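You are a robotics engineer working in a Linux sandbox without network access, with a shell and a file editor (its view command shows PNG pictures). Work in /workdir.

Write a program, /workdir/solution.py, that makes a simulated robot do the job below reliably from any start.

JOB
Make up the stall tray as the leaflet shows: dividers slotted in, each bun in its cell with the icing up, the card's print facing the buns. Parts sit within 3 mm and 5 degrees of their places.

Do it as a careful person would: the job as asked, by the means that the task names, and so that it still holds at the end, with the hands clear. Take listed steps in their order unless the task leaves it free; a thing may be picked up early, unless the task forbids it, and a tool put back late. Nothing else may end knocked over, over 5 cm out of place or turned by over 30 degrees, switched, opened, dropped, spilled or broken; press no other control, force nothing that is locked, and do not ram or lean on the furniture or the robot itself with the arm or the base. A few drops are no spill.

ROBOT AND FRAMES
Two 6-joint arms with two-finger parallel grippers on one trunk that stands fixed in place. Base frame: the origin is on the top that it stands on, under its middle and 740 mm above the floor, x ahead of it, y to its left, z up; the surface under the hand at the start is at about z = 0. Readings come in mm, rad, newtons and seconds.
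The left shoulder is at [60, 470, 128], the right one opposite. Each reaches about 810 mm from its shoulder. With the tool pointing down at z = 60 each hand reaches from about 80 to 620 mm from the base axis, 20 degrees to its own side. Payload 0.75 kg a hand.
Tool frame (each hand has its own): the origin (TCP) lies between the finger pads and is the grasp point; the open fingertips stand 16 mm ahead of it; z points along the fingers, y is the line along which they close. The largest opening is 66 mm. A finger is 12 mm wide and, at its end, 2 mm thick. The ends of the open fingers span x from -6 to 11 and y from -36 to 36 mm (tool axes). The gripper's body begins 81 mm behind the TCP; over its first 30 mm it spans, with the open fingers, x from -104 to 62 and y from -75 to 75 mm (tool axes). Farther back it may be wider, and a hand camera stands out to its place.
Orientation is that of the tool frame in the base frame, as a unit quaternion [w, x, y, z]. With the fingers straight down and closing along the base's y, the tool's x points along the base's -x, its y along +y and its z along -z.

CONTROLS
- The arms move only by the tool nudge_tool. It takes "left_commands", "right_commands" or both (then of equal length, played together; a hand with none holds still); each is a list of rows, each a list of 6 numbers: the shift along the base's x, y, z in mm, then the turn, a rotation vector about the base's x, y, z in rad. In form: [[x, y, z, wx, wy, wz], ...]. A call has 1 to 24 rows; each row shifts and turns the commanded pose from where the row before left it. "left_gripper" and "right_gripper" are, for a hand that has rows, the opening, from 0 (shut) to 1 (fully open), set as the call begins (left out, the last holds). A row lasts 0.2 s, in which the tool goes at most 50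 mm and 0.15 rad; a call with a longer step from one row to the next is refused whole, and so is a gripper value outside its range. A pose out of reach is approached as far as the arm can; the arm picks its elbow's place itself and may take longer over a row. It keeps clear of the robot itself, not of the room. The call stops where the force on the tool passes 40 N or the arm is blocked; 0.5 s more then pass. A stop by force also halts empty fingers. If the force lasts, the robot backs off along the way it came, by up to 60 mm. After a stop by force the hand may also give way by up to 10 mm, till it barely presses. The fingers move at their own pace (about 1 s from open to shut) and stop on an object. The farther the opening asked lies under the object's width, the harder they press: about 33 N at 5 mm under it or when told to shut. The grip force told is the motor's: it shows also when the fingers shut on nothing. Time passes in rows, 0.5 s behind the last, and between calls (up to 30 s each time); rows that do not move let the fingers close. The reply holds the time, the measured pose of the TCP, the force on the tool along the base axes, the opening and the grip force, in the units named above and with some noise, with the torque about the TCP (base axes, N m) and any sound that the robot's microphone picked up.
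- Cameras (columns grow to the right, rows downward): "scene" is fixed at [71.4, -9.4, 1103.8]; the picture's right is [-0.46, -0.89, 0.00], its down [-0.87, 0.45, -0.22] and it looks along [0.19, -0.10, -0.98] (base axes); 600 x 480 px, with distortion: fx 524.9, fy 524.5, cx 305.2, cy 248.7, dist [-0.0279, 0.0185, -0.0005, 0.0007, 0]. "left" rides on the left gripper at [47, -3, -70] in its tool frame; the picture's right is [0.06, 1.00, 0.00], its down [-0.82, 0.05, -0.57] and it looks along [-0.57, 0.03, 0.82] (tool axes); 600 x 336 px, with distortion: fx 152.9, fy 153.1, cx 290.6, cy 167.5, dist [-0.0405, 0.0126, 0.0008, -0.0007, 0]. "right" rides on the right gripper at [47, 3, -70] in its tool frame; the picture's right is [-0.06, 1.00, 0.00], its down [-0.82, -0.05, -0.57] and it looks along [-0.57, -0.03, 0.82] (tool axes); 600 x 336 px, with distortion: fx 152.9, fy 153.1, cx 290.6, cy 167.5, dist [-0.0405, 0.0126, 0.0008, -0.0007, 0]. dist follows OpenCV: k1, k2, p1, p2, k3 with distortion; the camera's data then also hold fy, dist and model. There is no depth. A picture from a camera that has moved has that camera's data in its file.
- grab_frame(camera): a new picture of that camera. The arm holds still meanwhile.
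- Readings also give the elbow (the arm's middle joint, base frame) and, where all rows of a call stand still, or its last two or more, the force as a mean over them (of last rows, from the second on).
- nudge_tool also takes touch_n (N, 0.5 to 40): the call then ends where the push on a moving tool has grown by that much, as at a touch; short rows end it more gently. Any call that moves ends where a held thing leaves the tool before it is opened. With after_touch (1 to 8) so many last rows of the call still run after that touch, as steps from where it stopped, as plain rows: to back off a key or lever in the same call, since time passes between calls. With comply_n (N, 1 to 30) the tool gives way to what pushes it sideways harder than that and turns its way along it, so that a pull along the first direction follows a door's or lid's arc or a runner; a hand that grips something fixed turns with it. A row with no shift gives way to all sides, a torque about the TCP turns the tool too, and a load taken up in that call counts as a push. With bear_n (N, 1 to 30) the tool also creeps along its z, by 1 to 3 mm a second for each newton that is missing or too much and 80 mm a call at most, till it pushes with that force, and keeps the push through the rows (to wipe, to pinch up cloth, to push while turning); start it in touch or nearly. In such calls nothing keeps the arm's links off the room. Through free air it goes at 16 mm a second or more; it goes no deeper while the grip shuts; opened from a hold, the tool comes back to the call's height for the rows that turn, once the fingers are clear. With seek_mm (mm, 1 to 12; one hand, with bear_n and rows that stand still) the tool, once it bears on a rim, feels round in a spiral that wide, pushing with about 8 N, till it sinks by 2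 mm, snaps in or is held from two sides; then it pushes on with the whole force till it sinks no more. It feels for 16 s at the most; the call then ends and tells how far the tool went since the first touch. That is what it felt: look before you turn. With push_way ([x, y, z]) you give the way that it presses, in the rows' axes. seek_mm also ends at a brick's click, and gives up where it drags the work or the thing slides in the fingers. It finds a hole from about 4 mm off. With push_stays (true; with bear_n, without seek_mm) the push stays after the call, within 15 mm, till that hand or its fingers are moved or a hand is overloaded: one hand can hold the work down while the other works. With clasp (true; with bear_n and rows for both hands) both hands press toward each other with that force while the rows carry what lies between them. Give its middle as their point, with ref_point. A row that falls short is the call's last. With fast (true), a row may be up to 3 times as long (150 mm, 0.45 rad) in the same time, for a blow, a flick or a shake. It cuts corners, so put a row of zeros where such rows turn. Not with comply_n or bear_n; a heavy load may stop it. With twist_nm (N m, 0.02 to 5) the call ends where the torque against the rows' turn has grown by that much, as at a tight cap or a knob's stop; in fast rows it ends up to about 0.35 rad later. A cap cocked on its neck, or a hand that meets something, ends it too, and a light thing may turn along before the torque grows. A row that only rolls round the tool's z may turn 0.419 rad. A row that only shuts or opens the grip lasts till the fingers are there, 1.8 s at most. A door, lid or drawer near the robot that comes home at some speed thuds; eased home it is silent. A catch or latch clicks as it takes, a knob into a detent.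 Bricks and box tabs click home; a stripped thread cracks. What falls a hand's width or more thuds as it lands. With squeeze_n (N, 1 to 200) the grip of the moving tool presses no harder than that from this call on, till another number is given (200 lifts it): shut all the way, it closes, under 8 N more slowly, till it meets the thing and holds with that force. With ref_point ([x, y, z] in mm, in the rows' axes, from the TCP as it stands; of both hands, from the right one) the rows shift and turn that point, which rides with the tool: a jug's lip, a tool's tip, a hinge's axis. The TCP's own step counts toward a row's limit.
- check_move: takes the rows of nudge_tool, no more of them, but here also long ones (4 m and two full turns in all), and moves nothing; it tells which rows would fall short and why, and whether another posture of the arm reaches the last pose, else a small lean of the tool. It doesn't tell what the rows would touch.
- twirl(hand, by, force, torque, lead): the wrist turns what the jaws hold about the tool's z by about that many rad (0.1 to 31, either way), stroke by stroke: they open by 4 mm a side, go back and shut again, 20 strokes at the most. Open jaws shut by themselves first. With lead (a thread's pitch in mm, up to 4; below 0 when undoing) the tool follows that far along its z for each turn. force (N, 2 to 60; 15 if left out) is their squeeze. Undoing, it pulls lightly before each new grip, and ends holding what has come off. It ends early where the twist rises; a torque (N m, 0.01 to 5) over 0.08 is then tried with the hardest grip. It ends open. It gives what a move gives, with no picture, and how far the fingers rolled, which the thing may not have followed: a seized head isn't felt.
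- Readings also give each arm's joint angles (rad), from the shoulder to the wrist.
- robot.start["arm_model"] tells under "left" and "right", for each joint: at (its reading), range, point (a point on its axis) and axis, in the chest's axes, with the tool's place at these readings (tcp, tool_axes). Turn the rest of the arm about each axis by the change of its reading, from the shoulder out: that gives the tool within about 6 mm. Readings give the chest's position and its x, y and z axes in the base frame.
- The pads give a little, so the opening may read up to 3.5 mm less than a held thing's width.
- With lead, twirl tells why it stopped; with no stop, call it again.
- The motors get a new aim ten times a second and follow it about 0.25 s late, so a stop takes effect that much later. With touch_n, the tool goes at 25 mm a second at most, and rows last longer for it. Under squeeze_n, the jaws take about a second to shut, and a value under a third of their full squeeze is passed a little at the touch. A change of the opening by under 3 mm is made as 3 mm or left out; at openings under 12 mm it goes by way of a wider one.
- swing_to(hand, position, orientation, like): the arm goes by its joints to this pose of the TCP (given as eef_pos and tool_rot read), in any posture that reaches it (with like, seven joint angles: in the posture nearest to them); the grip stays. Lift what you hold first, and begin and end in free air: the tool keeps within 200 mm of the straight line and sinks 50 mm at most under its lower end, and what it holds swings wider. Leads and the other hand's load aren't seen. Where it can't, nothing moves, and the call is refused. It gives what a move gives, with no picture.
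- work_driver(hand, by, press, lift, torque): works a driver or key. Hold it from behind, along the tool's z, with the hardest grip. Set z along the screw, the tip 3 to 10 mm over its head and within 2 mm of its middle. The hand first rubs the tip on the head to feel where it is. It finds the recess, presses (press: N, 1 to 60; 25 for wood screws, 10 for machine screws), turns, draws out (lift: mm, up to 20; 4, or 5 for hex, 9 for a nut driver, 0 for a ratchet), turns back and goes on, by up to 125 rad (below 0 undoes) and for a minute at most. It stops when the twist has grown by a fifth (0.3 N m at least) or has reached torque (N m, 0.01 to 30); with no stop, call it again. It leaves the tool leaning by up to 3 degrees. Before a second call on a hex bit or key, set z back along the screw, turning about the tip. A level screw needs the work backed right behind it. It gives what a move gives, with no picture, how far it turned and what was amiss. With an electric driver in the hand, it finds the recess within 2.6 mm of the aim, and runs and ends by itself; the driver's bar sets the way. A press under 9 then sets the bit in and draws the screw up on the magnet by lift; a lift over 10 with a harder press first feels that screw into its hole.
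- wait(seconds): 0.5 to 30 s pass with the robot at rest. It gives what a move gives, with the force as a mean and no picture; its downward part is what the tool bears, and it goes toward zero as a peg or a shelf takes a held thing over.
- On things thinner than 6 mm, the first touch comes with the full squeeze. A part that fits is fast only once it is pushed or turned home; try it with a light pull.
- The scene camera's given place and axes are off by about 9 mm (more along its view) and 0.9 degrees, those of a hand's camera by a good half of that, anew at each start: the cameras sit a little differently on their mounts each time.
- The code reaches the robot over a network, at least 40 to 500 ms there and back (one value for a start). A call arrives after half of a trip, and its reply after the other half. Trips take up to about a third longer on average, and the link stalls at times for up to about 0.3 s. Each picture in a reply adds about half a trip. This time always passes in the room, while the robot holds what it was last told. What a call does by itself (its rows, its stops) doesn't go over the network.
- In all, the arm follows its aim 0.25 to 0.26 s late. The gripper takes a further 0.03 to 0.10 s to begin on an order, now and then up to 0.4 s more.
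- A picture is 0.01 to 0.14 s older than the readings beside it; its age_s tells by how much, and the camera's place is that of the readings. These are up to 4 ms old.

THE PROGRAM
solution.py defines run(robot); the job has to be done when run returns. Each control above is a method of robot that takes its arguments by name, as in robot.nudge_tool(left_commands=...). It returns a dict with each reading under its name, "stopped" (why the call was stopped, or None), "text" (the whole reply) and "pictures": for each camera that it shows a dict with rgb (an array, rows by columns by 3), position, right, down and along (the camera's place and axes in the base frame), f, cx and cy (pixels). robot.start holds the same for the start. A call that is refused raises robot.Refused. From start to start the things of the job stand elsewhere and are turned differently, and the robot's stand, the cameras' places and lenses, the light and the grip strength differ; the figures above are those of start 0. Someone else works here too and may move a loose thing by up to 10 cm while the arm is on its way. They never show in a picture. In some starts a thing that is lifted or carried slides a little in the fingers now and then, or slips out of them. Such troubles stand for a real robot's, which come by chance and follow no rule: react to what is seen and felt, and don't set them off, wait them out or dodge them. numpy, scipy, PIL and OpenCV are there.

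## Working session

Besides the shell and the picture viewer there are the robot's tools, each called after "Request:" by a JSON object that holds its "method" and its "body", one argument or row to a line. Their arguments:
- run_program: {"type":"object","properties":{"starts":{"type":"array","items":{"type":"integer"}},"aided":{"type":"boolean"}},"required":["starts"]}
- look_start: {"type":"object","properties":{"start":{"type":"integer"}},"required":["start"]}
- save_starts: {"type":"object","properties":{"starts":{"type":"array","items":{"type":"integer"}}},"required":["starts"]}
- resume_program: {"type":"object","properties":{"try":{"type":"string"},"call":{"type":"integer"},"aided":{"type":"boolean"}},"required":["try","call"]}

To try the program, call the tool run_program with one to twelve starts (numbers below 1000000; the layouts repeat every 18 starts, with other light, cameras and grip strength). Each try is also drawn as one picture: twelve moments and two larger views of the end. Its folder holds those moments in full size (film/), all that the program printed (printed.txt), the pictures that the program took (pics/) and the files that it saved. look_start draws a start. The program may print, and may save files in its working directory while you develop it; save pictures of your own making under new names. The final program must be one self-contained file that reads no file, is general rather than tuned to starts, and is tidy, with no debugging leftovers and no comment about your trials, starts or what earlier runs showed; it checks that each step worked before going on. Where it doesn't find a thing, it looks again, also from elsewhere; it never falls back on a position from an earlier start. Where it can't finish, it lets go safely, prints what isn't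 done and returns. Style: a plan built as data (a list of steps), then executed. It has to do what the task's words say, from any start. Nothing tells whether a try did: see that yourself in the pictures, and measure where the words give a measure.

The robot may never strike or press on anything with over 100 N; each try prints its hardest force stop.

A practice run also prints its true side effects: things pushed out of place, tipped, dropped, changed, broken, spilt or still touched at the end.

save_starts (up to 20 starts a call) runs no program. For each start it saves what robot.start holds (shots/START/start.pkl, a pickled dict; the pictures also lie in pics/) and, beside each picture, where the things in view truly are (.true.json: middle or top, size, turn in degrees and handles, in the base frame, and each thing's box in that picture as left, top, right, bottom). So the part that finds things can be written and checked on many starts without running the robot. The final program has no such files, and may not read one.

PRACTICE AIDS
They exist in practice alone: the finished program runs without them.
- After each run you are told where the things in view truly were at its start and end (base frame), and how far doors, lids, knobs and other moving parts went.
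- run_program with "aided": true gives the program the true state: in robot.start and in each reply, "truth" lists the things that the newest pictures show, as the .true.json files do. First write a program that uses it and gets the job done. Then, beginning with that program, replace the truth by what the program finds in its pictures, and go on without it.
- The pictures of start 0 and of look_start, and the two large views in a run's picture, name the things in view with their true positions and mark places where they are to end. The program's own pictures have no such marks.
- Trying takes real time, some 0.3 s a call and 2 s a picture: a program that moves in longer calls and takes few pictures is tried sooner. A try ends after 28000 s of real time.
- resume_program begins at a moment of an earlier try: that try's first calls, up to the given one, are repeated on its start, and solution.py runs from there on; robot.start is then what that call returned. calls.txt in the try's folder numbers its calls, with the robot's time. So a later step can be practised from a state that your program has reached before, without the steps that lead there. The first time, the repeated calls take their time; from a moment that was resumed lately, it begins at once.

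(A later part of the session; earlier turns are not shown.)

```bash
cd /workdir && ls && wc -l src/*.py && cat build.sh && cat src/a_geom.py src/b_shapes.py
```

```text
__pycache__
build.sh
buns1.pkl
buns2.pkl
bunset.py
dev_diag.py
dev_ins.py
dev_survey.py
devlog.py
ed.py
exp.py
fing0.pkl
fing1.pkl
fing2.pkl
fing3.pkl
fit005.pkl
inhand.pkl
inhand2.pkl
kin.py
lib.py
mont.py
moves.py
o1.txt
o2.txt
pics
pl1.pkl
pl2.pkl
plateset.py
rep.py
runs
shots
show.py
slips.py
solution.py
src
start0
strip.py
surv.pkl
t1.py
t10.py
t11.py
t12.py
t13.py
t14.py
t15.py
t16.py
t17.py
t18.py
t19.py
t2.py
t20.py
t21.py
t22.py
t23.py
t24.py
t25.py
t26.py
t27.py
t28.py
t29.py
t3.py
t30.py
t31.py
t32.py
t33.py
t34.py
t35.py
t36.py
t37.py
t38.py
t39.py
t4.py
t40.py
t5.py
t6.py
t7.py
t8.py
t9.py
v
vis0.py
  108 src/a_geom.py
  254 src/b_shapes.py
  224 src/c_vision.py
  204 src/d_arm.py
  214 src/e_bench.py
  175 src/f_motion.py
  256 src/g_plates.py
  151 src/h_buns.py
  105 src/i_job.py
 1691 total
#!/bin/bash
# ./build.sh            -> final solution.py
# ./build.sh dev FILE.. -> solution.py with dev logging and FILEs appended
cd /workdir
cat src/*.py > solution.py
if [ "$1" = dev ]; then shift; cat "$@" devlog.py >> solution.py; fi
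python3 -m py_compile solution.py && wc -l solution.py
import itertools

import cv2
import numpy as np
from scipy import ndimage, spatial
from scipy.sparse import csgraph

# ---------------------------------------------------------------- geometry (mm, rad)

EX, EY, EZ = np.eye(3)
DEG = np.pi / 180


def rot(w):
    return cv2.Rodrigues(np.asarray(w, float))[0]


def rotvec(R):
    s = np.array([R[2, 1] - R[1, 2], R[0, 2] - R[2, 0], R[1, 0] - R[0, 1]]) / 2
    c, n = (np.trace(R) - 1) / 2, np.linalg.norm(s)
    if c < -0.99:
        return cv2.Rodrigues(np.ascontiguousarray(R))[0].ravel()
    return s * (np.arctan2(n, c) / n if n > 1e-12 else 1.0)


def pose(p=(0, 0, 0), R=np.eye(3)):
    T = np.eye(4)
    T[:3, :3], T[:3, 3] = R, p
    return T


def flat(x, y, z=0.0, yaw=0.0):
    return pose((x, y, z), rot(EZ * yaw))


def twist(v):
    return pose(v[:3], rot(v[3:]))


def untwist(T):
    return np.r_[T[:3, 3], rotvec(T[:3, :3])]


def inv(T):
    return pose(-T[:3, :3].T @ T[:3, 3], T[:3, :3].T)


def apply(T, P):
    return np.asarray(P, float) @ T[:3, :3].T + T[:3, 3]


def gap(A, B):
    """Shift and turn, in the outer frame's axes, that take pose B to pose A."""
    return np.r_[A[:3, 3] - B[:3, 3], rotvec(A[:3, :3] @ B[:3, :3].T)]


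def moved(T, v):
    """Pose T shifted by v[:3] and turned about its own origin by v[3:], in the outer frame's axes."""
    return pose(T[:3, 3] + v[:3], rot(v[3:]) @ T[:3, :3] if len(v) > 3 else T[:3, :3])


def raised(T, height):
    return moved(T, height * EZ)


def yaw_of(T):
    return np.arctan2(T[1, 0], T[0, 0])


def wrap(a):
    return (a + np.pi) % (2 * np.pi) - np.pi


def unit(v):
    return v / np.maximum(np.linalg.norm(v, axis=-1, keepdims=True), 1e-9)


def quat_to_rot(q):
    q = unit(np.asarray(q, float))
    return rot(unit(q[1:]) * 2 * np.arctan2(np.linalg.norm(q[1:]), q[0]))


def adjoint(T):
    """Carries a small shift and turn from the frame that T places to the outer frame."""
    R = T[:3, :3]
    return np.block([[R, np.cross(T[:3, 3], R.T).T], [np.zeros((3, 3)), R]])


def spread(*sigmas):
    return np.diag(np.square(sigmas))


def box_distance(P, lo, hi):
    """Signed distance of points from axis-parallel boxes."""
    d = np.maximum(lo - P, P - hi)
    return np.linalg.norm(np.maximum(d, 0), axis=-1) + np.minimum(d.max(-1), 0)


def box_points(box, pitch):
    """Points on the faces of a box (x0, x1, y0, y1, z0, z1)."""
    box = np.reshape(box, (3, 2))
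    ticks = [np.linspace(a, b, int(np.ceil((b - a) / pitch)) + 1) for a, b in box]
    P = np.stack(np.meshgrid(*ticks), -1).reshape(-1, 3)
    return P[((P == box[:, 0]) | (P == box[:, 1])).any(1)]


class Trouble(Exception):
    """A step did not work."""


# ---------------------------------------------------------------- shapes

TABLE_COLOUR, CRUST = np.array([[120.0, 125.0, 118.0], [130.0, 80.0, 15.0]])


def ramp(value, low, high):
    return np.clip((value - low) / (high - low), 0, 1)


def likeness(shade, colour, slack):
    """How well (0 to 1) log colours over the table's match a colour in brightness, red over green, green over blue."""
    off = (shade - np.log((colour + 4) / (TABLE_COLOUR + 4))) @ [[1 / 3, 1, 0], [1 / 3, -1, 1], [1 / 3, 0, -1]]
    return ramp(np.abs(off / slack).max(-1), 1.2, 0.8)


def cast_rays(bodies, origin, ways):
    """How far each ray runs till it meets one of the placed bodies, and the colour there."""
    nearest, colour = np.full(len(ways), np.inf), np.tile(TABLE_COLOUR, (len(ways), 1))
    for body, T in bodies:
        t, c = body.cast(apply(inv(T), origin), ways @ T[:3, :3])
        nearer = t < nearest
        nearest[nearer], colour[nearer] = t[nearer], c[nearer]
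    return nearest, colour


class Shape:
    """A body with edges: points on them, their directions, and the edge that each point is on."""

    SPACING, ASIDE, HIDES_ITSELF = 3, 1, True

    def set_edges(self, edges):
        length = np.linalg.norm(edges[:, 1] - edges[:, 0], axis=1)
        count = np.maximum(np.round(length), 2).astype(int)
        self.edges, self.edge_of = edges, np.repeat(np.arange(len(count)), count)
        share = np.concatenate([(np.arange(n) + 0.5) / n for n in count])
        a, b = edges[self.edge_of, 0], edges[self.edge_of, 1]
        self.points, self.ways = a + share[:, None] * (b - a), unit(b - a)
        self.to_end = np.minimum(share, 1 - share) * length[self.edge_of]

    def outline(self, view, T, others):
        """Visible edge points, the normals in the picture, the step in log colour across them, edge numbers.

        others are the placed bodies round about; with None for them, a step of any kind will do."""
        P = apply(T, self.points)
        uv = view.project(P)
        run = (view.project(P + 0.1 * self.ways @ T[:3, :3].T) - uv) * 10
        scale = np.linalg.norm(run, axis=1)
        seen = view.shows(P) & (self.to_end * scale > 1.2)
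        seen &= np.diff(np.floor(np.cumsum(scale * seen) / self.SPACING), prepend=-1) > 0
        i, bodies, eye = np.flatnonzero(seen), [(self, T), *(others or ())], np.zeros(3)
        i = i[cast_rays(bodies if self.HIDES_ITSELF else bodies[1:], eye, P[i])[0] > 1 - 0.05 / P[i, 2]]
        normal = unit(run[i]) @ [[0, 1], [-1, 0]]
        aside = np.c_[normal / view.focal, np.zeros(len(i))] * self.ASIDE
        before, behind = (cast_rays(bodies, eye, P[i] / P[i, 2:] + s * aside)[1] for s in (-1, 1))
        return self.points[i], normal, np.log(behind / before) * (others is not None), self.edge_of[i]

    def judge(self, profile, wanted):
        """The size of each step along colour profiles across the outline, and how like an edge it is (0 to 1)."""
        rise, level = profile[:, 5:-1] - profile[:, 1:-5], (profile[:, 5:-1] + profile[:, 1:-5]) / 2 + 12
        known = np.abs(wanted).max(1) > 0.05
        way = unit(np.where(known[:, None], wanted, 1.0))[:, None]
        size, relative = (rise * way).sum(-1), (rise / level * way).sum(-1)
        size[~known], relative[~known] = np.abs(size[~known]), 0.7 * np.abs(relative[~known])
        return size, ramp(relative, 0.08, 0.48)


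class Solid(Shape):
    """Blocks less cuts, each (x0, x1, y0, y1, z0, z1); colours of the faces toward -x, +x, -y, +y, -z, +z.

    The arms keep a berth from it besides their own."""

    def __init__(self, blocks, cuts, colours, berth=0.0):
        self.colours, self.berth = np.array(colours, float), berth
        blocks, cuts = np.reshape(blocks, (-1, 3, 2)), np.reshape(cuts, (-1, 3, 2))
        ticks = [np.unique(np.round(np.r_[blocks[:, k].ravel(), cuts[:, k].ravel()], 6)) for k in range(3)]
        mids = np.stack(np.meshgrid(*[(t[1:] + t[:-1]) / 2 for t in ticks], indexing="ij"), -1)[..., None, :]

        def inside(boxes):
            return ((mids > boxes[:, :, 0]) & (mids < boxes[:, :, 1])).all(-1).any(-1)

        full = inside(blocks) & ~inside(cuts)
        self.boxes = self._merge(full.copy(), ticks)
        self.bounds = np.array([self.boxes[:, 0].min(0), self.boxes[:, 1].max(0)])
        self.set_edges(self._edges(full, ticks))

    @staticmethod
    def _merge(left, ticks):
        boxes = []
        while left.any():
            lo = np.argwhere(left)[0]
            hi = lo + 1
            for k, grow in enumerate(np.eye(3, dtype=int)):
                while hi[k] < left.shape[k] and left[tuple(map(slice, lo, hi + grow))].all():
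                    hi[k] += 1
            left[tuple(map(slice, lo, hi))] = False
            boxes.append([[ticks[k][i[k]] for k in range(3)] for i in (lo, hi)])
        return np.array(boxes)

    @staticmethod
    def _edges(full, ticks):
        edges = []
        for k in range(3):
            a, b = (k + 1) % 3, (k + 2) % 3
            f = np.pad(full, 1).transpose(a, b, k).astype(int)
            code = f[:-1, :-1] + 2 * f[1:, :-1] + 4 * f[:-1, 1:] + 8 * f[1:, 1:]
            code[~np.isin(code, (1, 2, 4, 8, 7, 11, 13, 14))] = 0
            for i, j in np.argwhere(code.any(-1)):
                breaks = np.flatnonzero(np.diff(code[i, j]))
                for s, e in zip(breaks[:-1], breaks[1:]):
                    if code[i, j, e]:
                        ends = np.zeros((2, 3))
                        ends[:, a], ends[:, b], ends[:, k] = ticks[a][i], ticks[b][j], (ticks[k][s], ticks[k][e])
                        edges.append(ends)
        return np.array(edges)

    def cast(self, origin, ways):
        ways = np.where(np.abs(ways) < 1e-9, 1e-9, ways)
        t = (self.boxes[None] - origin) / ways[:, None, None, :]
        near, far = np.minimum(t[:, :, 0], t[:, :, 1]), np.maximum(t[:, :, 0], t[:, :, 1]).min(-1)
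        enter = near.max(-1)
        enter[(enter > far) | (enter < 0)] = np.inf
        rays, box = np.arange(len(ways)), enter.argmin(1)
        axis = near[rays, box].argmax(-1)
        return enter[rays, box], self.colours[2 * axis + (ways[rays, axis] < 0)]

    def distance(self, P):
        return box_distance(P[:, None], self.boxes[:, 0], self.boxes[:, 1]).min(1) - self.berth


class Group(Shape):
    """Placed solids that move as one, with riders whose own edges are left out."""

    def __init__(self, parts, riders=()):
        self.parts = [*parts, *riders]
        self.set_edges(np.vstack([apply(T, solid.edges) for solid, T in parts]))

    def cast(self, origin, ways):
        return cast_rays(self.parts, origin, ways)


class Dome(Shape):
    """A bun, with its origin at its middle and the icing toward z; slack is how far the icing's tint may be off."""

    SPACING, ASIDE, HIDES_ITSELF = 2, 2, False
    RADIUS, HALF_HEIGHT, WAIST, POWERS = 27.8, 19.0, -4.0, (3.0, 2.6)

    def __init__(self, icing, light, stretch=(1, 1, 1)):
        self.icing, self.slack = np.array(icing, float), (light, 0.19, 0.27)
        self.bounds = np.outer([-1, 1], [self.RADIUS, self.RADIUS, self.HALF_HEIGHT])
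        self.skin = self._skin(72, 41) * stretch
        self.faces = np.unique(spatial.ConvexHull(self._skin(20, 11) * stretch).equations.round(4), axis=0)

    def squeezed(self, opening):
        """The bun as it bulges between fingers that close along its y."""
        across = min((opening + 1) / (2 * self.RADIUS), 1)
        return Dome(self.icing, self.slack[0], across ** np.array([-0.15, 1, -0.1]))

    def _skin(self, around, up):
        turn, rise = np.meshgrid(np.arange(around) * 2 * np.pi / around, np.linspace(-1.4, 1.4, up))
        power = np.where(rise < 0, *self.POWERS)
        scale = (np.cos(rise) ** power + np.abs(np.sin(rise)) ** power) ** (-1 / power)
        r, z = self.RADIUS * np.cos(rise) * scale, np.sin(rise) * scale
        z = self.WAIST + z * (self.HALF_HEIGHT - np.sign(z) * self.WAIST)
        return np.stack([r * np.cos(turn), r * np.sin(turn), z], -1).reshape(-1, 3)

    def outline(self, view, T, others):
        P = apply(T, self.skin)
        rim = cv2.convexHull((P[:, :2] / np.maximum(P[:, 2:], 1)).astype(np.float32), returnPoints=False).ravel()
        self.points = self.skin[rim]
        run = (np.roll(self.points, -1, axis=0) - np.roll(self.points, 1, axis=0)) / 2
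        self.ways, self.to_end, self.edge_of = run, np.full(len(rim), 99), np.arange(len(rim)) * 6 // len(rim)
        return super().outline(view, T, others)

    def judge(self, profile, wanted):
        """The outline may be icing or crust anywhere, on an unknown ground any sharp step, but has no crust outside."""
        if wanted.any():
            judge = super().judge
            size, strength = np.maximum(judge(profile, wanted), judge(profile, wanted + np.log(CRUST / self.icing)))
        else:
            rise, level = profile[:, 5:-1] - profile[:, 1:-5], (profile[:, 5:-1] + profile[:, 1:-5]) / 2 + 20
            broad = ndimage.uniform_filter1d(rise, 11, axis=1)
            size, sharp, broad = np.linalg.norm([rise, rise / level, broad / level], axis=-1)
            strength = ramp(sharp - broad, 0.05, 0.25)
        red, _, blue = profile[:, :-6].transpose(2, 0, 1)
        return size, strength * ramp((red - blue) / (red + blue + 8), 0.7, 0.55)

    def iced(self, view, T):
        """Whether the top of the bun has the tint of its icing rather than that of crust."""
        top = view.colours(view.project(apply(T, self.skin[self.skin[:, 2] > 16]))[None])[0]
        seen, icing, crust = np.diff(np.log(np.array([np.median(top, axis=0), self.icing, CRUST]) + 4))
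        return np.linalg.norm(seen - icing) < np.linalg.norm(seen - crust)

    def cast(self, origin, ways):
        rate, height = ways @ self.faces[:, :3].T, self.faces[:, :3] @ origin + self.faces[:, 3]
        t = -height / np.where(np.abs(rate) < 1e-9, 1e-9, rate)
        enter, leave = np.where(rate < 0, t, -1e9).max(1), np.where(rate < 0, 1e9, t).min(1)
        return np.where((enter > 0) & (enter < leave), enter, np.inf), np.tile(self.icing, (len(ways), 1))

    def distance(self, P):
        return (P @ self.faces[:, :3].T + self.faces[:, 3]).max(1)


class Fingers(Shape):
    """The gripper's fingers at an opening, in the tool frame, as its own camera sees them."""

    LINES = np.array([[[7.4, -0.2, 16.0], [0.5, -0.2, 16.0]], [[-4.1, 0.3, 10.8], [-27.4, 6.9, -50.9]],
                      [[16.4, 20.7, -28.5], [8.9, 3.2, 10.1]], [[6.4, 4.7, -29.0], [9.1, 6.2, -42.8]],
                      [[12.3, 6.5, -46.0], [17.9, 7.1, -52.2]], [[15.9, 7.5, -55.0], [4.3, 7.5, -55.0]]])
    HULLS = ([[8, 0, 16], [-2, 0, 16], [8, 2, 16], [-2, 2, 16], [17, 5.5, -39], [19, 26, -40], [-30, 7.5, -57]],
             [[x, y, z] for x, z in ((17, -38), (26, -47), (27.5, -53), (23, -59), (-25, -62)) for y in (7.5, 29)],
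             [[x, y, z] for x, z in ((19, -58), (20, -80), (-22, -58), (-24, -80)) for y in (8, 30)])

    def __init__(self, opening):
        half = EY * opening / 2
        self.hulls = [(np.array(hull) + half) * [1, s, 1] for hull in self.HULLS for s in (1, -1)]
        self.set_edges(np.vstack([self.LINES + half, ((self.LINES + half) * [1, -1, 1])[:, ::-1]]))

    def outline(self, view, T, others):
        P = apply(T, self.points)
        i = np.flatnonzero(view.shows(P))
        run = view.project(P[i] + 0.1 * self.ways[i] @ T[:3, :3].T) - view.project(P[i])
        return self.points[i], unit(run) @ [[0, 1], [-1, 0]], np.ones((len(i), 3)), self.edge_of[i]


# ---------------------------------------------------------------- the kit
# Tray frame: origin on the table under the middle of the cells, y toward the wall with the card's slot.
# A plate (divider or card) has its origin at the middle of its lower edge, x along it and z up.

DARK_WOOD = [(65, 40, 24)] * 5 + [(125, 85, 62)]
LIGHT_WOOD = [(105, 75, 35)] * 5 + [(200, 165, 105)]
PRINT, PAPER = (150, 125, 40), (200, 195, 180)
PITCH, FLOOR, RIM = 72.0, 6.0, 28.0

TRAY = Solid([(-153.5, 153.5, -81.3, 97.5, 0, RIM)],
             [(-141.6, 141.6, -69.6, 69.6, FLOOR, RIM), (-146.6, 146.6, -3.2, 3.2, FLOOR, RIM),
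              (-41.4, 41.4, 81.35, 85.6, FLOOR, RIM)]
             + [(k * PITCH - 3.2, k * PITCH + 3.2, -74.6, 74.6, FLOOR, RIM) for k in (-1, 0, 1)], DARK_WOOD)
STAND = Solid([(-150, 150, -78, 78, 0, 6), (-120, -110, -78, 78, 0, 14), (-30, -20, -78, 78, 0, 14),
               (105, 115, 42, 78, 0, 14), (60, 70, -38, -2, 0, 24), (110, 120, -38, -2, 0, 24)], [], DARK_WOOD)
LONG = Solid([(-146, 146, -2.5, 2.5, 0, 22)],
             [(k * PITCH - 3.1, k * PITCH + 3.1, -3, 3, 11, 22) for k in (-1, 0, 1)], LIGHT_WOOD)
SHORT = Solid([(-74, 74, -2.5, 2.5, 0, 22)], [(-3.1, 3.1, -3, 3, 0, 11)], LIGHT_WOOD)
CARD = Solid([(-40, 40, -1.5, 1.5, 0, 70)], [], [PAPER, PAPER, PRINT, (150, 148, 135), PAPER, (235, 232, 220)], 4)
BUNS = {"strawberry bun": Dome((222, 133, 156), 0.5), "vanilla bun": Dome((222, 217, 199), 0.3),
        "pandan bun": Dome((125, 168, 71), 0.6), "chocolate bun": Dome((65, 46, 39), 0.55)}
LEAFLET = Solid([(0, 1, -210, 210, 0, 297)], [], [(215, 212, 195)] * 6)
LEAFLET_LEAN = pose(8 * EZ, rot(EY * 30 * DEG))
BACK, FRONT = 1, -1


def cell(column, row):
    return flat((column - 1.5) * PITCH, row * PITCH / 2, FLOOR + Dome.HALF_HEIGHT)
```

```bash
cd /workdir && cat src/c_vision.py
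```

```text
# ---------------------------------------------------------------- fitting shapes to pictures

WIDE = ((14, 6), (8, 3), (4, 1.5), (2.5, 0.7), (2, 0.45))
NEAR = ((6, 2.5), (3, 1.2), (2, 0.6), (2, 0.45))


class View:
    """A picture with its lens, the camera's pose as told, and a mask of what the robot does not hide."""

    def __init__(self, camera, picture):
        self.camera, self.image = camera, picture["rgb"].astype(np.float32)
        self.focal = np.array([picture["f"], picture.get("fy", picture["f"])])
        self.centre = np.array([picture["cx"], picture["cy"]])
        self.dist = np.array(picture.get("dist", np.zeros(5)), float)
        U, _, V = np.linalg.svd(np.array([picture["right"], picture["down"], picture["along"]]).T)
        self.told = pose(picture["position"], U @ V)
        self.free = np.ones(self.image.shape[:2], np.uint8)

    def project(self, P):
        z = np.maximum(P[..., 2], 1e-3)
        x, y = np.clip(P[..., 0] / z, -2.6, 2.6), np.clip(P[..., 1] / z, -2.6, 2.6)
        k1, k2, p1, p2, k3 = self.dist
        r2 = x * x + y * y
        g = 1 + r2 * (k1 + r2 * (k2 + r2 * k3))
        return np.stack([x * g + 2 * p1 * x * y + p2 * (r2 + 2 * x * x),
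                         y * g + 2 * p2 * x * y + p1 * (r2 + 2 * y * y)], -1) * self.focal + self.centre

    def shows(self, P):
        """Whether points, in the camera's frame, lie in the free part of the picture."""
        uv = np.round(self.project(P)).astype(int)
        seen = (P[..., 2] > 15) & (np.hypot(P[..., 0], P[..., 1]) < 1.9 * P[..., 2])
        seen &= ((uv > 2) & (uv < np.array(self.free.shape[::-1]) - 3)).all(-1)
        seen[seen] = self.free[uv[seen][:, 1], uv[seen][:, 0]] > 0
        return seen

    def hide(self, P, margin):
        """Masks out the convex hull of points in the camera's frame."""
        P = P[P[:, 2] > 3]
        if len(P) > 2:
            hull = cv2.convexHull(np.round(self.project(P)).astype(np.int32))
            cv2.fillConvexPoly(self.free, hull, 0)
            cv2.polylines(self.free, [hull], True, 0, 2 * margin + 1)

    def colours(self, uv):
        uv = uv.astype(np.float32)
        return cv2.remap(self.image, uv[..., 0], uv[..., 1], cv2.INTER_LINEAR, borderMode=cv2.BORDER_REPLICATE)

    def steps(self, shape, uv, normal, wanted, reach):
        """Offsets along the normals, and how strongly the shape's edge shows there (0 to 1)."""
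        s = np.arange(-reach - 2, reach + 2.1, 0.5)
        line, along = uv[:, None] + s[:, None] * normal[:, None], (normal @ [[0, -1], [1, 0]])[:, None]
        size, strength = shape.judge(sum(self.colours(line + k * along) for k in (-1, 0, 1)) / 3, wanted)
        a, b, c = size[:, :-2], size[:, 1:-1], size[:, 2:]
        peak = (b > a) & (b >= c) & (b > 0)
        return s[4:-4] + 0.25 * (c - a) / np.maximum(2 * b - a - c, 1e-6) * peak, strength[:, 1:-1] * peak


class Fit:
    """The pose T of a shape in a camera's frame, drawn from a guess onto the edges in the picture.

    doubt is the covariance of the guess and info what the picture tells, both in the shape's own frame;
    score (0 to 1) is how much of the outline was found."""

    def __init__(self, view, shape, guess, doubt, others=(), stages=WIDE, start=None):
        self.T = guess if start is None else start
        prior = np.linalg.inv(doubt)
        for reach, sigma in stages:
            self.points, normal, wanted, edge = shape.outline(view, self.T, others)
            self.count, self.score, self.info = len(edge), 0.0, np.zeros((6, 6))
            if self.count < 8:
                self.found = np.zeros(self.count)
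                return
            origin = view.project(apply(self.T, self.points))
            offset, strength = view.steps(shape, origin, normal, wanted, reach)
            crowd = 1 + np.bincount(edge)[edge] / 15
            for _ in range(6):
                P = apply(self.T, self.points)
                uv = view.project(P)
                G = np.stack([((view.project(P + 0.01 * e) - uv) * normal).sum(1) for e in self.T[:3, :3].T], 1) * 100
                J = np.c_[G, np.cross(self.points, G)]
                miss = offset - ((uv - origin) * normal).sum(1)[:, None]
                likely = strength * np.exp(-0.5 * (miss / sigma) ** 2)
                total = likely.sum(1)
                self.found = total / (total + 0.15)
                weighted = J.T * (self.found / sigma ** 2 / crowd)
                self.info = weighted @ J
                pull = weighted @ ((likely * miss).sum(1) / (total + 1e-9)) - prior @ untwist(inv(guess) @ self.T)
                self.T = self.T @ twist(np.linalg.solve(self.info + prior, pull))
            plain = np.clip(np.abs(wanted).max(1) / 0.4, 0.15, 1)
            self.score = float(self.found @ plain / plain.sum())


def best_fit(view, shape, guess, doubt, others=(), good=0.72):
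    """A fit from the guess and, if that is not good, from starts all over its doubt till a fair one comes again."""
    loose = 4 * doubt + spread(3, 3, 3, 0.02, 0.02, 0.02)
    best, again = Fit(view, shape, guess, loose, others, NEAR), 0
    starts = np.random.default_rng(0).normal(size=(24, 6)) @ np.linalg.cholesky(doubt).T * 1.3
    for start in [np.zeros(6), *starts]:
        if best.score > good - 0.05 * again:
            break
        fit = Fit(view, shape, guess, loose, others, WIDE, guess @ twist(start))
        same = np.linalg.norm(gap(fit.T, best.T)[:3]) < 1.5
        if fit.score > best.score and fit.count > 0.5 * best.count:
            best, again = fit, again * same
        again += same
    return best


class Strip:
    """A plate between the fingers, which their camera sees edge on: its corners show as steps along a thin strip."""

    STEP = 0.1 * DEG
    RAYS = np.arange(-850, 850) * STEP
    SEARCH = (((12, 8, 14 * DEG), (49, 17, 57), 4.0), ((1.5, 2, 1.2 * DEG), (31, 21, 25), 1.7))

    def __init__(self, view, shape, T):
        self.eye = inv(T)[:3, 3] * [1, 0, 1]
        self.corners = np.array([a for a, b in shape.edges if abs(a[1] - b[1]) > 1]) * [1, 0, 1]
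        self.open = shape.cast(self.eye, self.corners - self.eye)[0] > 0.995
        ways = np.c_[np.sin(self.RAYS), 0 * self.RAYS, -np.cos(self.RAYS)]
        depth = shape.cast(self.eye, ways)[0]
        hit = np.isfinite(depth)
        P = self.eye + ways * np.interp(self.RAYS, self.RAYS[hit], depth[hit])[:, None]
        P = apply(T, P + np.array([-0.4, 0, 0.4])[:, None, None] * shape.bounds[1, 1] * EY)
        colour = np.log(view.colours(view.project(P)).mean(0) + 12)
        tint = colour @ [[-1, 1], [2, -1], [-1, 0]]
        like = ramp(np.linalg.norm(tint - np.median(tint[hit], axis=0), axis=1), 0.2, 0.1)
        before, after = (np.roll(ndimage.uniform_filter1d(like, 11), shift) for shift in (11, -11))
        sharp, broad = (ndimage.gaussian_filter1d(colour, sigma, axis=0, order=1) for sigma in (2, 10))
        size = np.linalg.norm(sharp, axis=1) - np.linalg.norm(broad, axis=1)
        steps = ramp(size, 0.008, 0.04) * (size == ndimage.maximum_filter1d(size, 7))
        self.marks = steps * [150 * after * (1.3 - before), 150 * before * (1.3 - after),
                              20 + 40 * np.minimum(before, after)]

    def merit(self, moves, pad, blur):
        """The log odds of moves of the plate in its own plane: along x and z, and a turn about the pad."""
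        first, last, inner = np.log1p(blur * ndimage.gaussian_filter1d(self.marks, blur))
        x, _, z = (self.corners - pad).T[:, :, None]
        cos, sin = np.cos(moves[:, 2]), np.sin(moves[:, 2])
        angle = np.arctan2(cos * x + sin * z + moves[:, 0] + pad[0] - self.eye[0],
                           sin * x - cos * z - moves[:, 1] - pad[2] + self.eye[2])
        ray = np.clip(np.round((angle - self.RAYS[0]) / self.STEP).astype(int), 0, len(self.RAYS) - 1)
        low, high, ray = ray.min(0), ray.max(0), ray[self.open]
        return first[low] + last[high] + (inner[ray] * (ray > low + 8) * (ray < high - 8)).sum(0)

    def slide(self, pad, doubt):
        """How the plate has most likely slid and turned; mostly that is within the doubt, at times far more."""
        best = np.zeros(3)
        for reach, counts, blur in self.SEARCH:
            ticks = map(np.linspace, np.negative(reach), reach, counts)
            moves = best + np.stack(np.meshgrid(*ticks), -1).reshape(-1, 3)
            best = moves[np.argmax(self.merit(moves, pad, blur) - 1.5 * np.log1p(((moves / doubt) ** 2).sum(1) / 2))]
        return pose(pad + (best[0], 0, best[1]), rot(EY * best[2])) @ pose(-pad)


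class TopView:
    """A picture laid out on a level plane; shade is the log of its colours over the bare table's there."""

    STEP = 3.0
    XY = np.stack(np.meshgrid(np.arange(-60, 820, STEP), np.arange(-820, 900, STEP), indexing="ij"), -1)

    def __init__(self, view, eye, z):
        x, y = self.XY.transpose(2, 0, 1)
        P = apply(inv(eye), np.stack([x, y, np.full_like(x, z)], -1))
        self.seen, colour = view.shows(P), np.log(view.colours(view.project(P)) + 4)
        bench = self.seen & (x > 0) & (x < 480) & (np.abs(y) < 620) & (np.ptp(colour, axis=-1) < 0.3)
        bench &= colour.min(-1) > 3.6
        x, y = np.clip(x, 0, 520) / 300 - 1, np.clip(y, -620, 620) / 500
        terms = np.stack([x ** 0, x, y, x * x, x * y, y * y], -1)
        A, b = np.vstack([terms[bench], np.eye(6)[:1]])[::-7], np.vstack([colour[bench], np.log(TABLE_COLOUR)])[::-7]
        left = b - np.median(b, axis=0)
        for scale in (0.3, 0.15, 0.1, 0.06):
            weighted = A.T / (1 + (left ** 2).sum(1) / (3 * scale ** 2)) ** 2
            table = np.linalg.solve(weighted @ A + np.diag([0, 3, 3, 6, 6, 6]), weighted @ b)
            left = b - A @ table
        self.shade = colour - terms @ table

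    def peaks(self, marks, kernel, size, yaws, least, apart, most):
        """The poses at which a kernel, a function of x and y that reaches as far as size, meets the marks best."""
        n = int(size / self.STEP) + 1
        offsets = np.stack(np.meshgrid(*[np.arange(-n, n + 1) * self.STEP] * 2, indexing="ij"), -1)
        evidence, maps = np.where(self.seen, marks - 0.4, 0).astype(np.float32), []
        for yaw in yaws:
            weights = kernel(*(offsets @ rot(EZ * yaw)[:2, :2]).transpose(2, 0, 1)).astype(np.float32)
            best = np.maximum(0.6 * weights, -0.4 * weights).sum()
            maps.append(cv2.filter2D(evidence, -1, weights / best, borderType=cv2.BORDER_CONSTANT))
        merit, turn, poses = np.max(maps, 0), np.argmax(maps, 0), []
        while len(poses) < most and merit.max() > least:
            i, j = np.unravel_index(merit.argmax(), merit.shape)
            poses.append(flat(*self.XY[i, j], 0, yaws[turn[i, j]]))
            cv2.circle(merit, (int(j), int(i)), int(apart / self.STEP), -1.0, -1)
        return poses

    def wood(self):
        r, g, b = self.shade.transpose(2, 0, 1)
        return ramp(r - g, 0.08, 0.23) * ramp(r - b, 0.12, 0.32) * (r < 0.7)

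    def fixtures(self):
        """Poses of wooden rectangles of about the size of the tray and the stand."""
        def kernel(x, y):
            out = np.maximum(np.abs(x) - 152, np.abs(y) - 85)
            return np.select([out < -15, out < 0, out < 15], [0.5, 2.0, -2.0], 0)
        return self.peaks(self.wood(), kernel, 195, np.arange(0, 180, 3) * DEG, 0.15, 100, 3)

    def leaflets(self):
        """Poses of the feet of the white boards, with x pointing behind them."""
        def kernel(x, y):
            behind = np.select([np.abs(y) < 210, np.abs(y) < 240], [1.0, -1.0], 0) * ((x > 0) & (x < 45))
            return behind - 2.0 * ((x > -20) & (x <= 0) & (np.abs(y) < 210))
        white = cv2.morphologyEx(ramp(self.shade[..., :2].min(-1), 0.08, 0.25), cv2.MORPH_CLOSE, np.ones((9, 9)))
        return self.peaks(white, kernel, 250, np.arange(-40, 41, 2) * DEG, 0.3, 380, 2)

    def buns(self, shape):
        """Poses of round patches of a bun's icing and crust."""
        def kernel(x, y):
            return np.select([np.hypot(x, y) < r for r in (21, 30, 39)], [1.0, 0.0, -0.35], 0)
        icing, crust = likeness(self.shade, shape.icing, shape.slack), likeness(self.shade, CRUST, (1.0, 0.25, 0.7))
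        return self.peaks(icing + 0.5 * crust, kernel, 39, [0.0], 0.4, 45, 6)

    def bare(self):
        grey = (np.ptp(self.shade, axis=-1) < 0.14) & (self.shade.max(-1) < 0.22) & (self.shade.min(-1) > -0.6)
        return grey & self.seen
```

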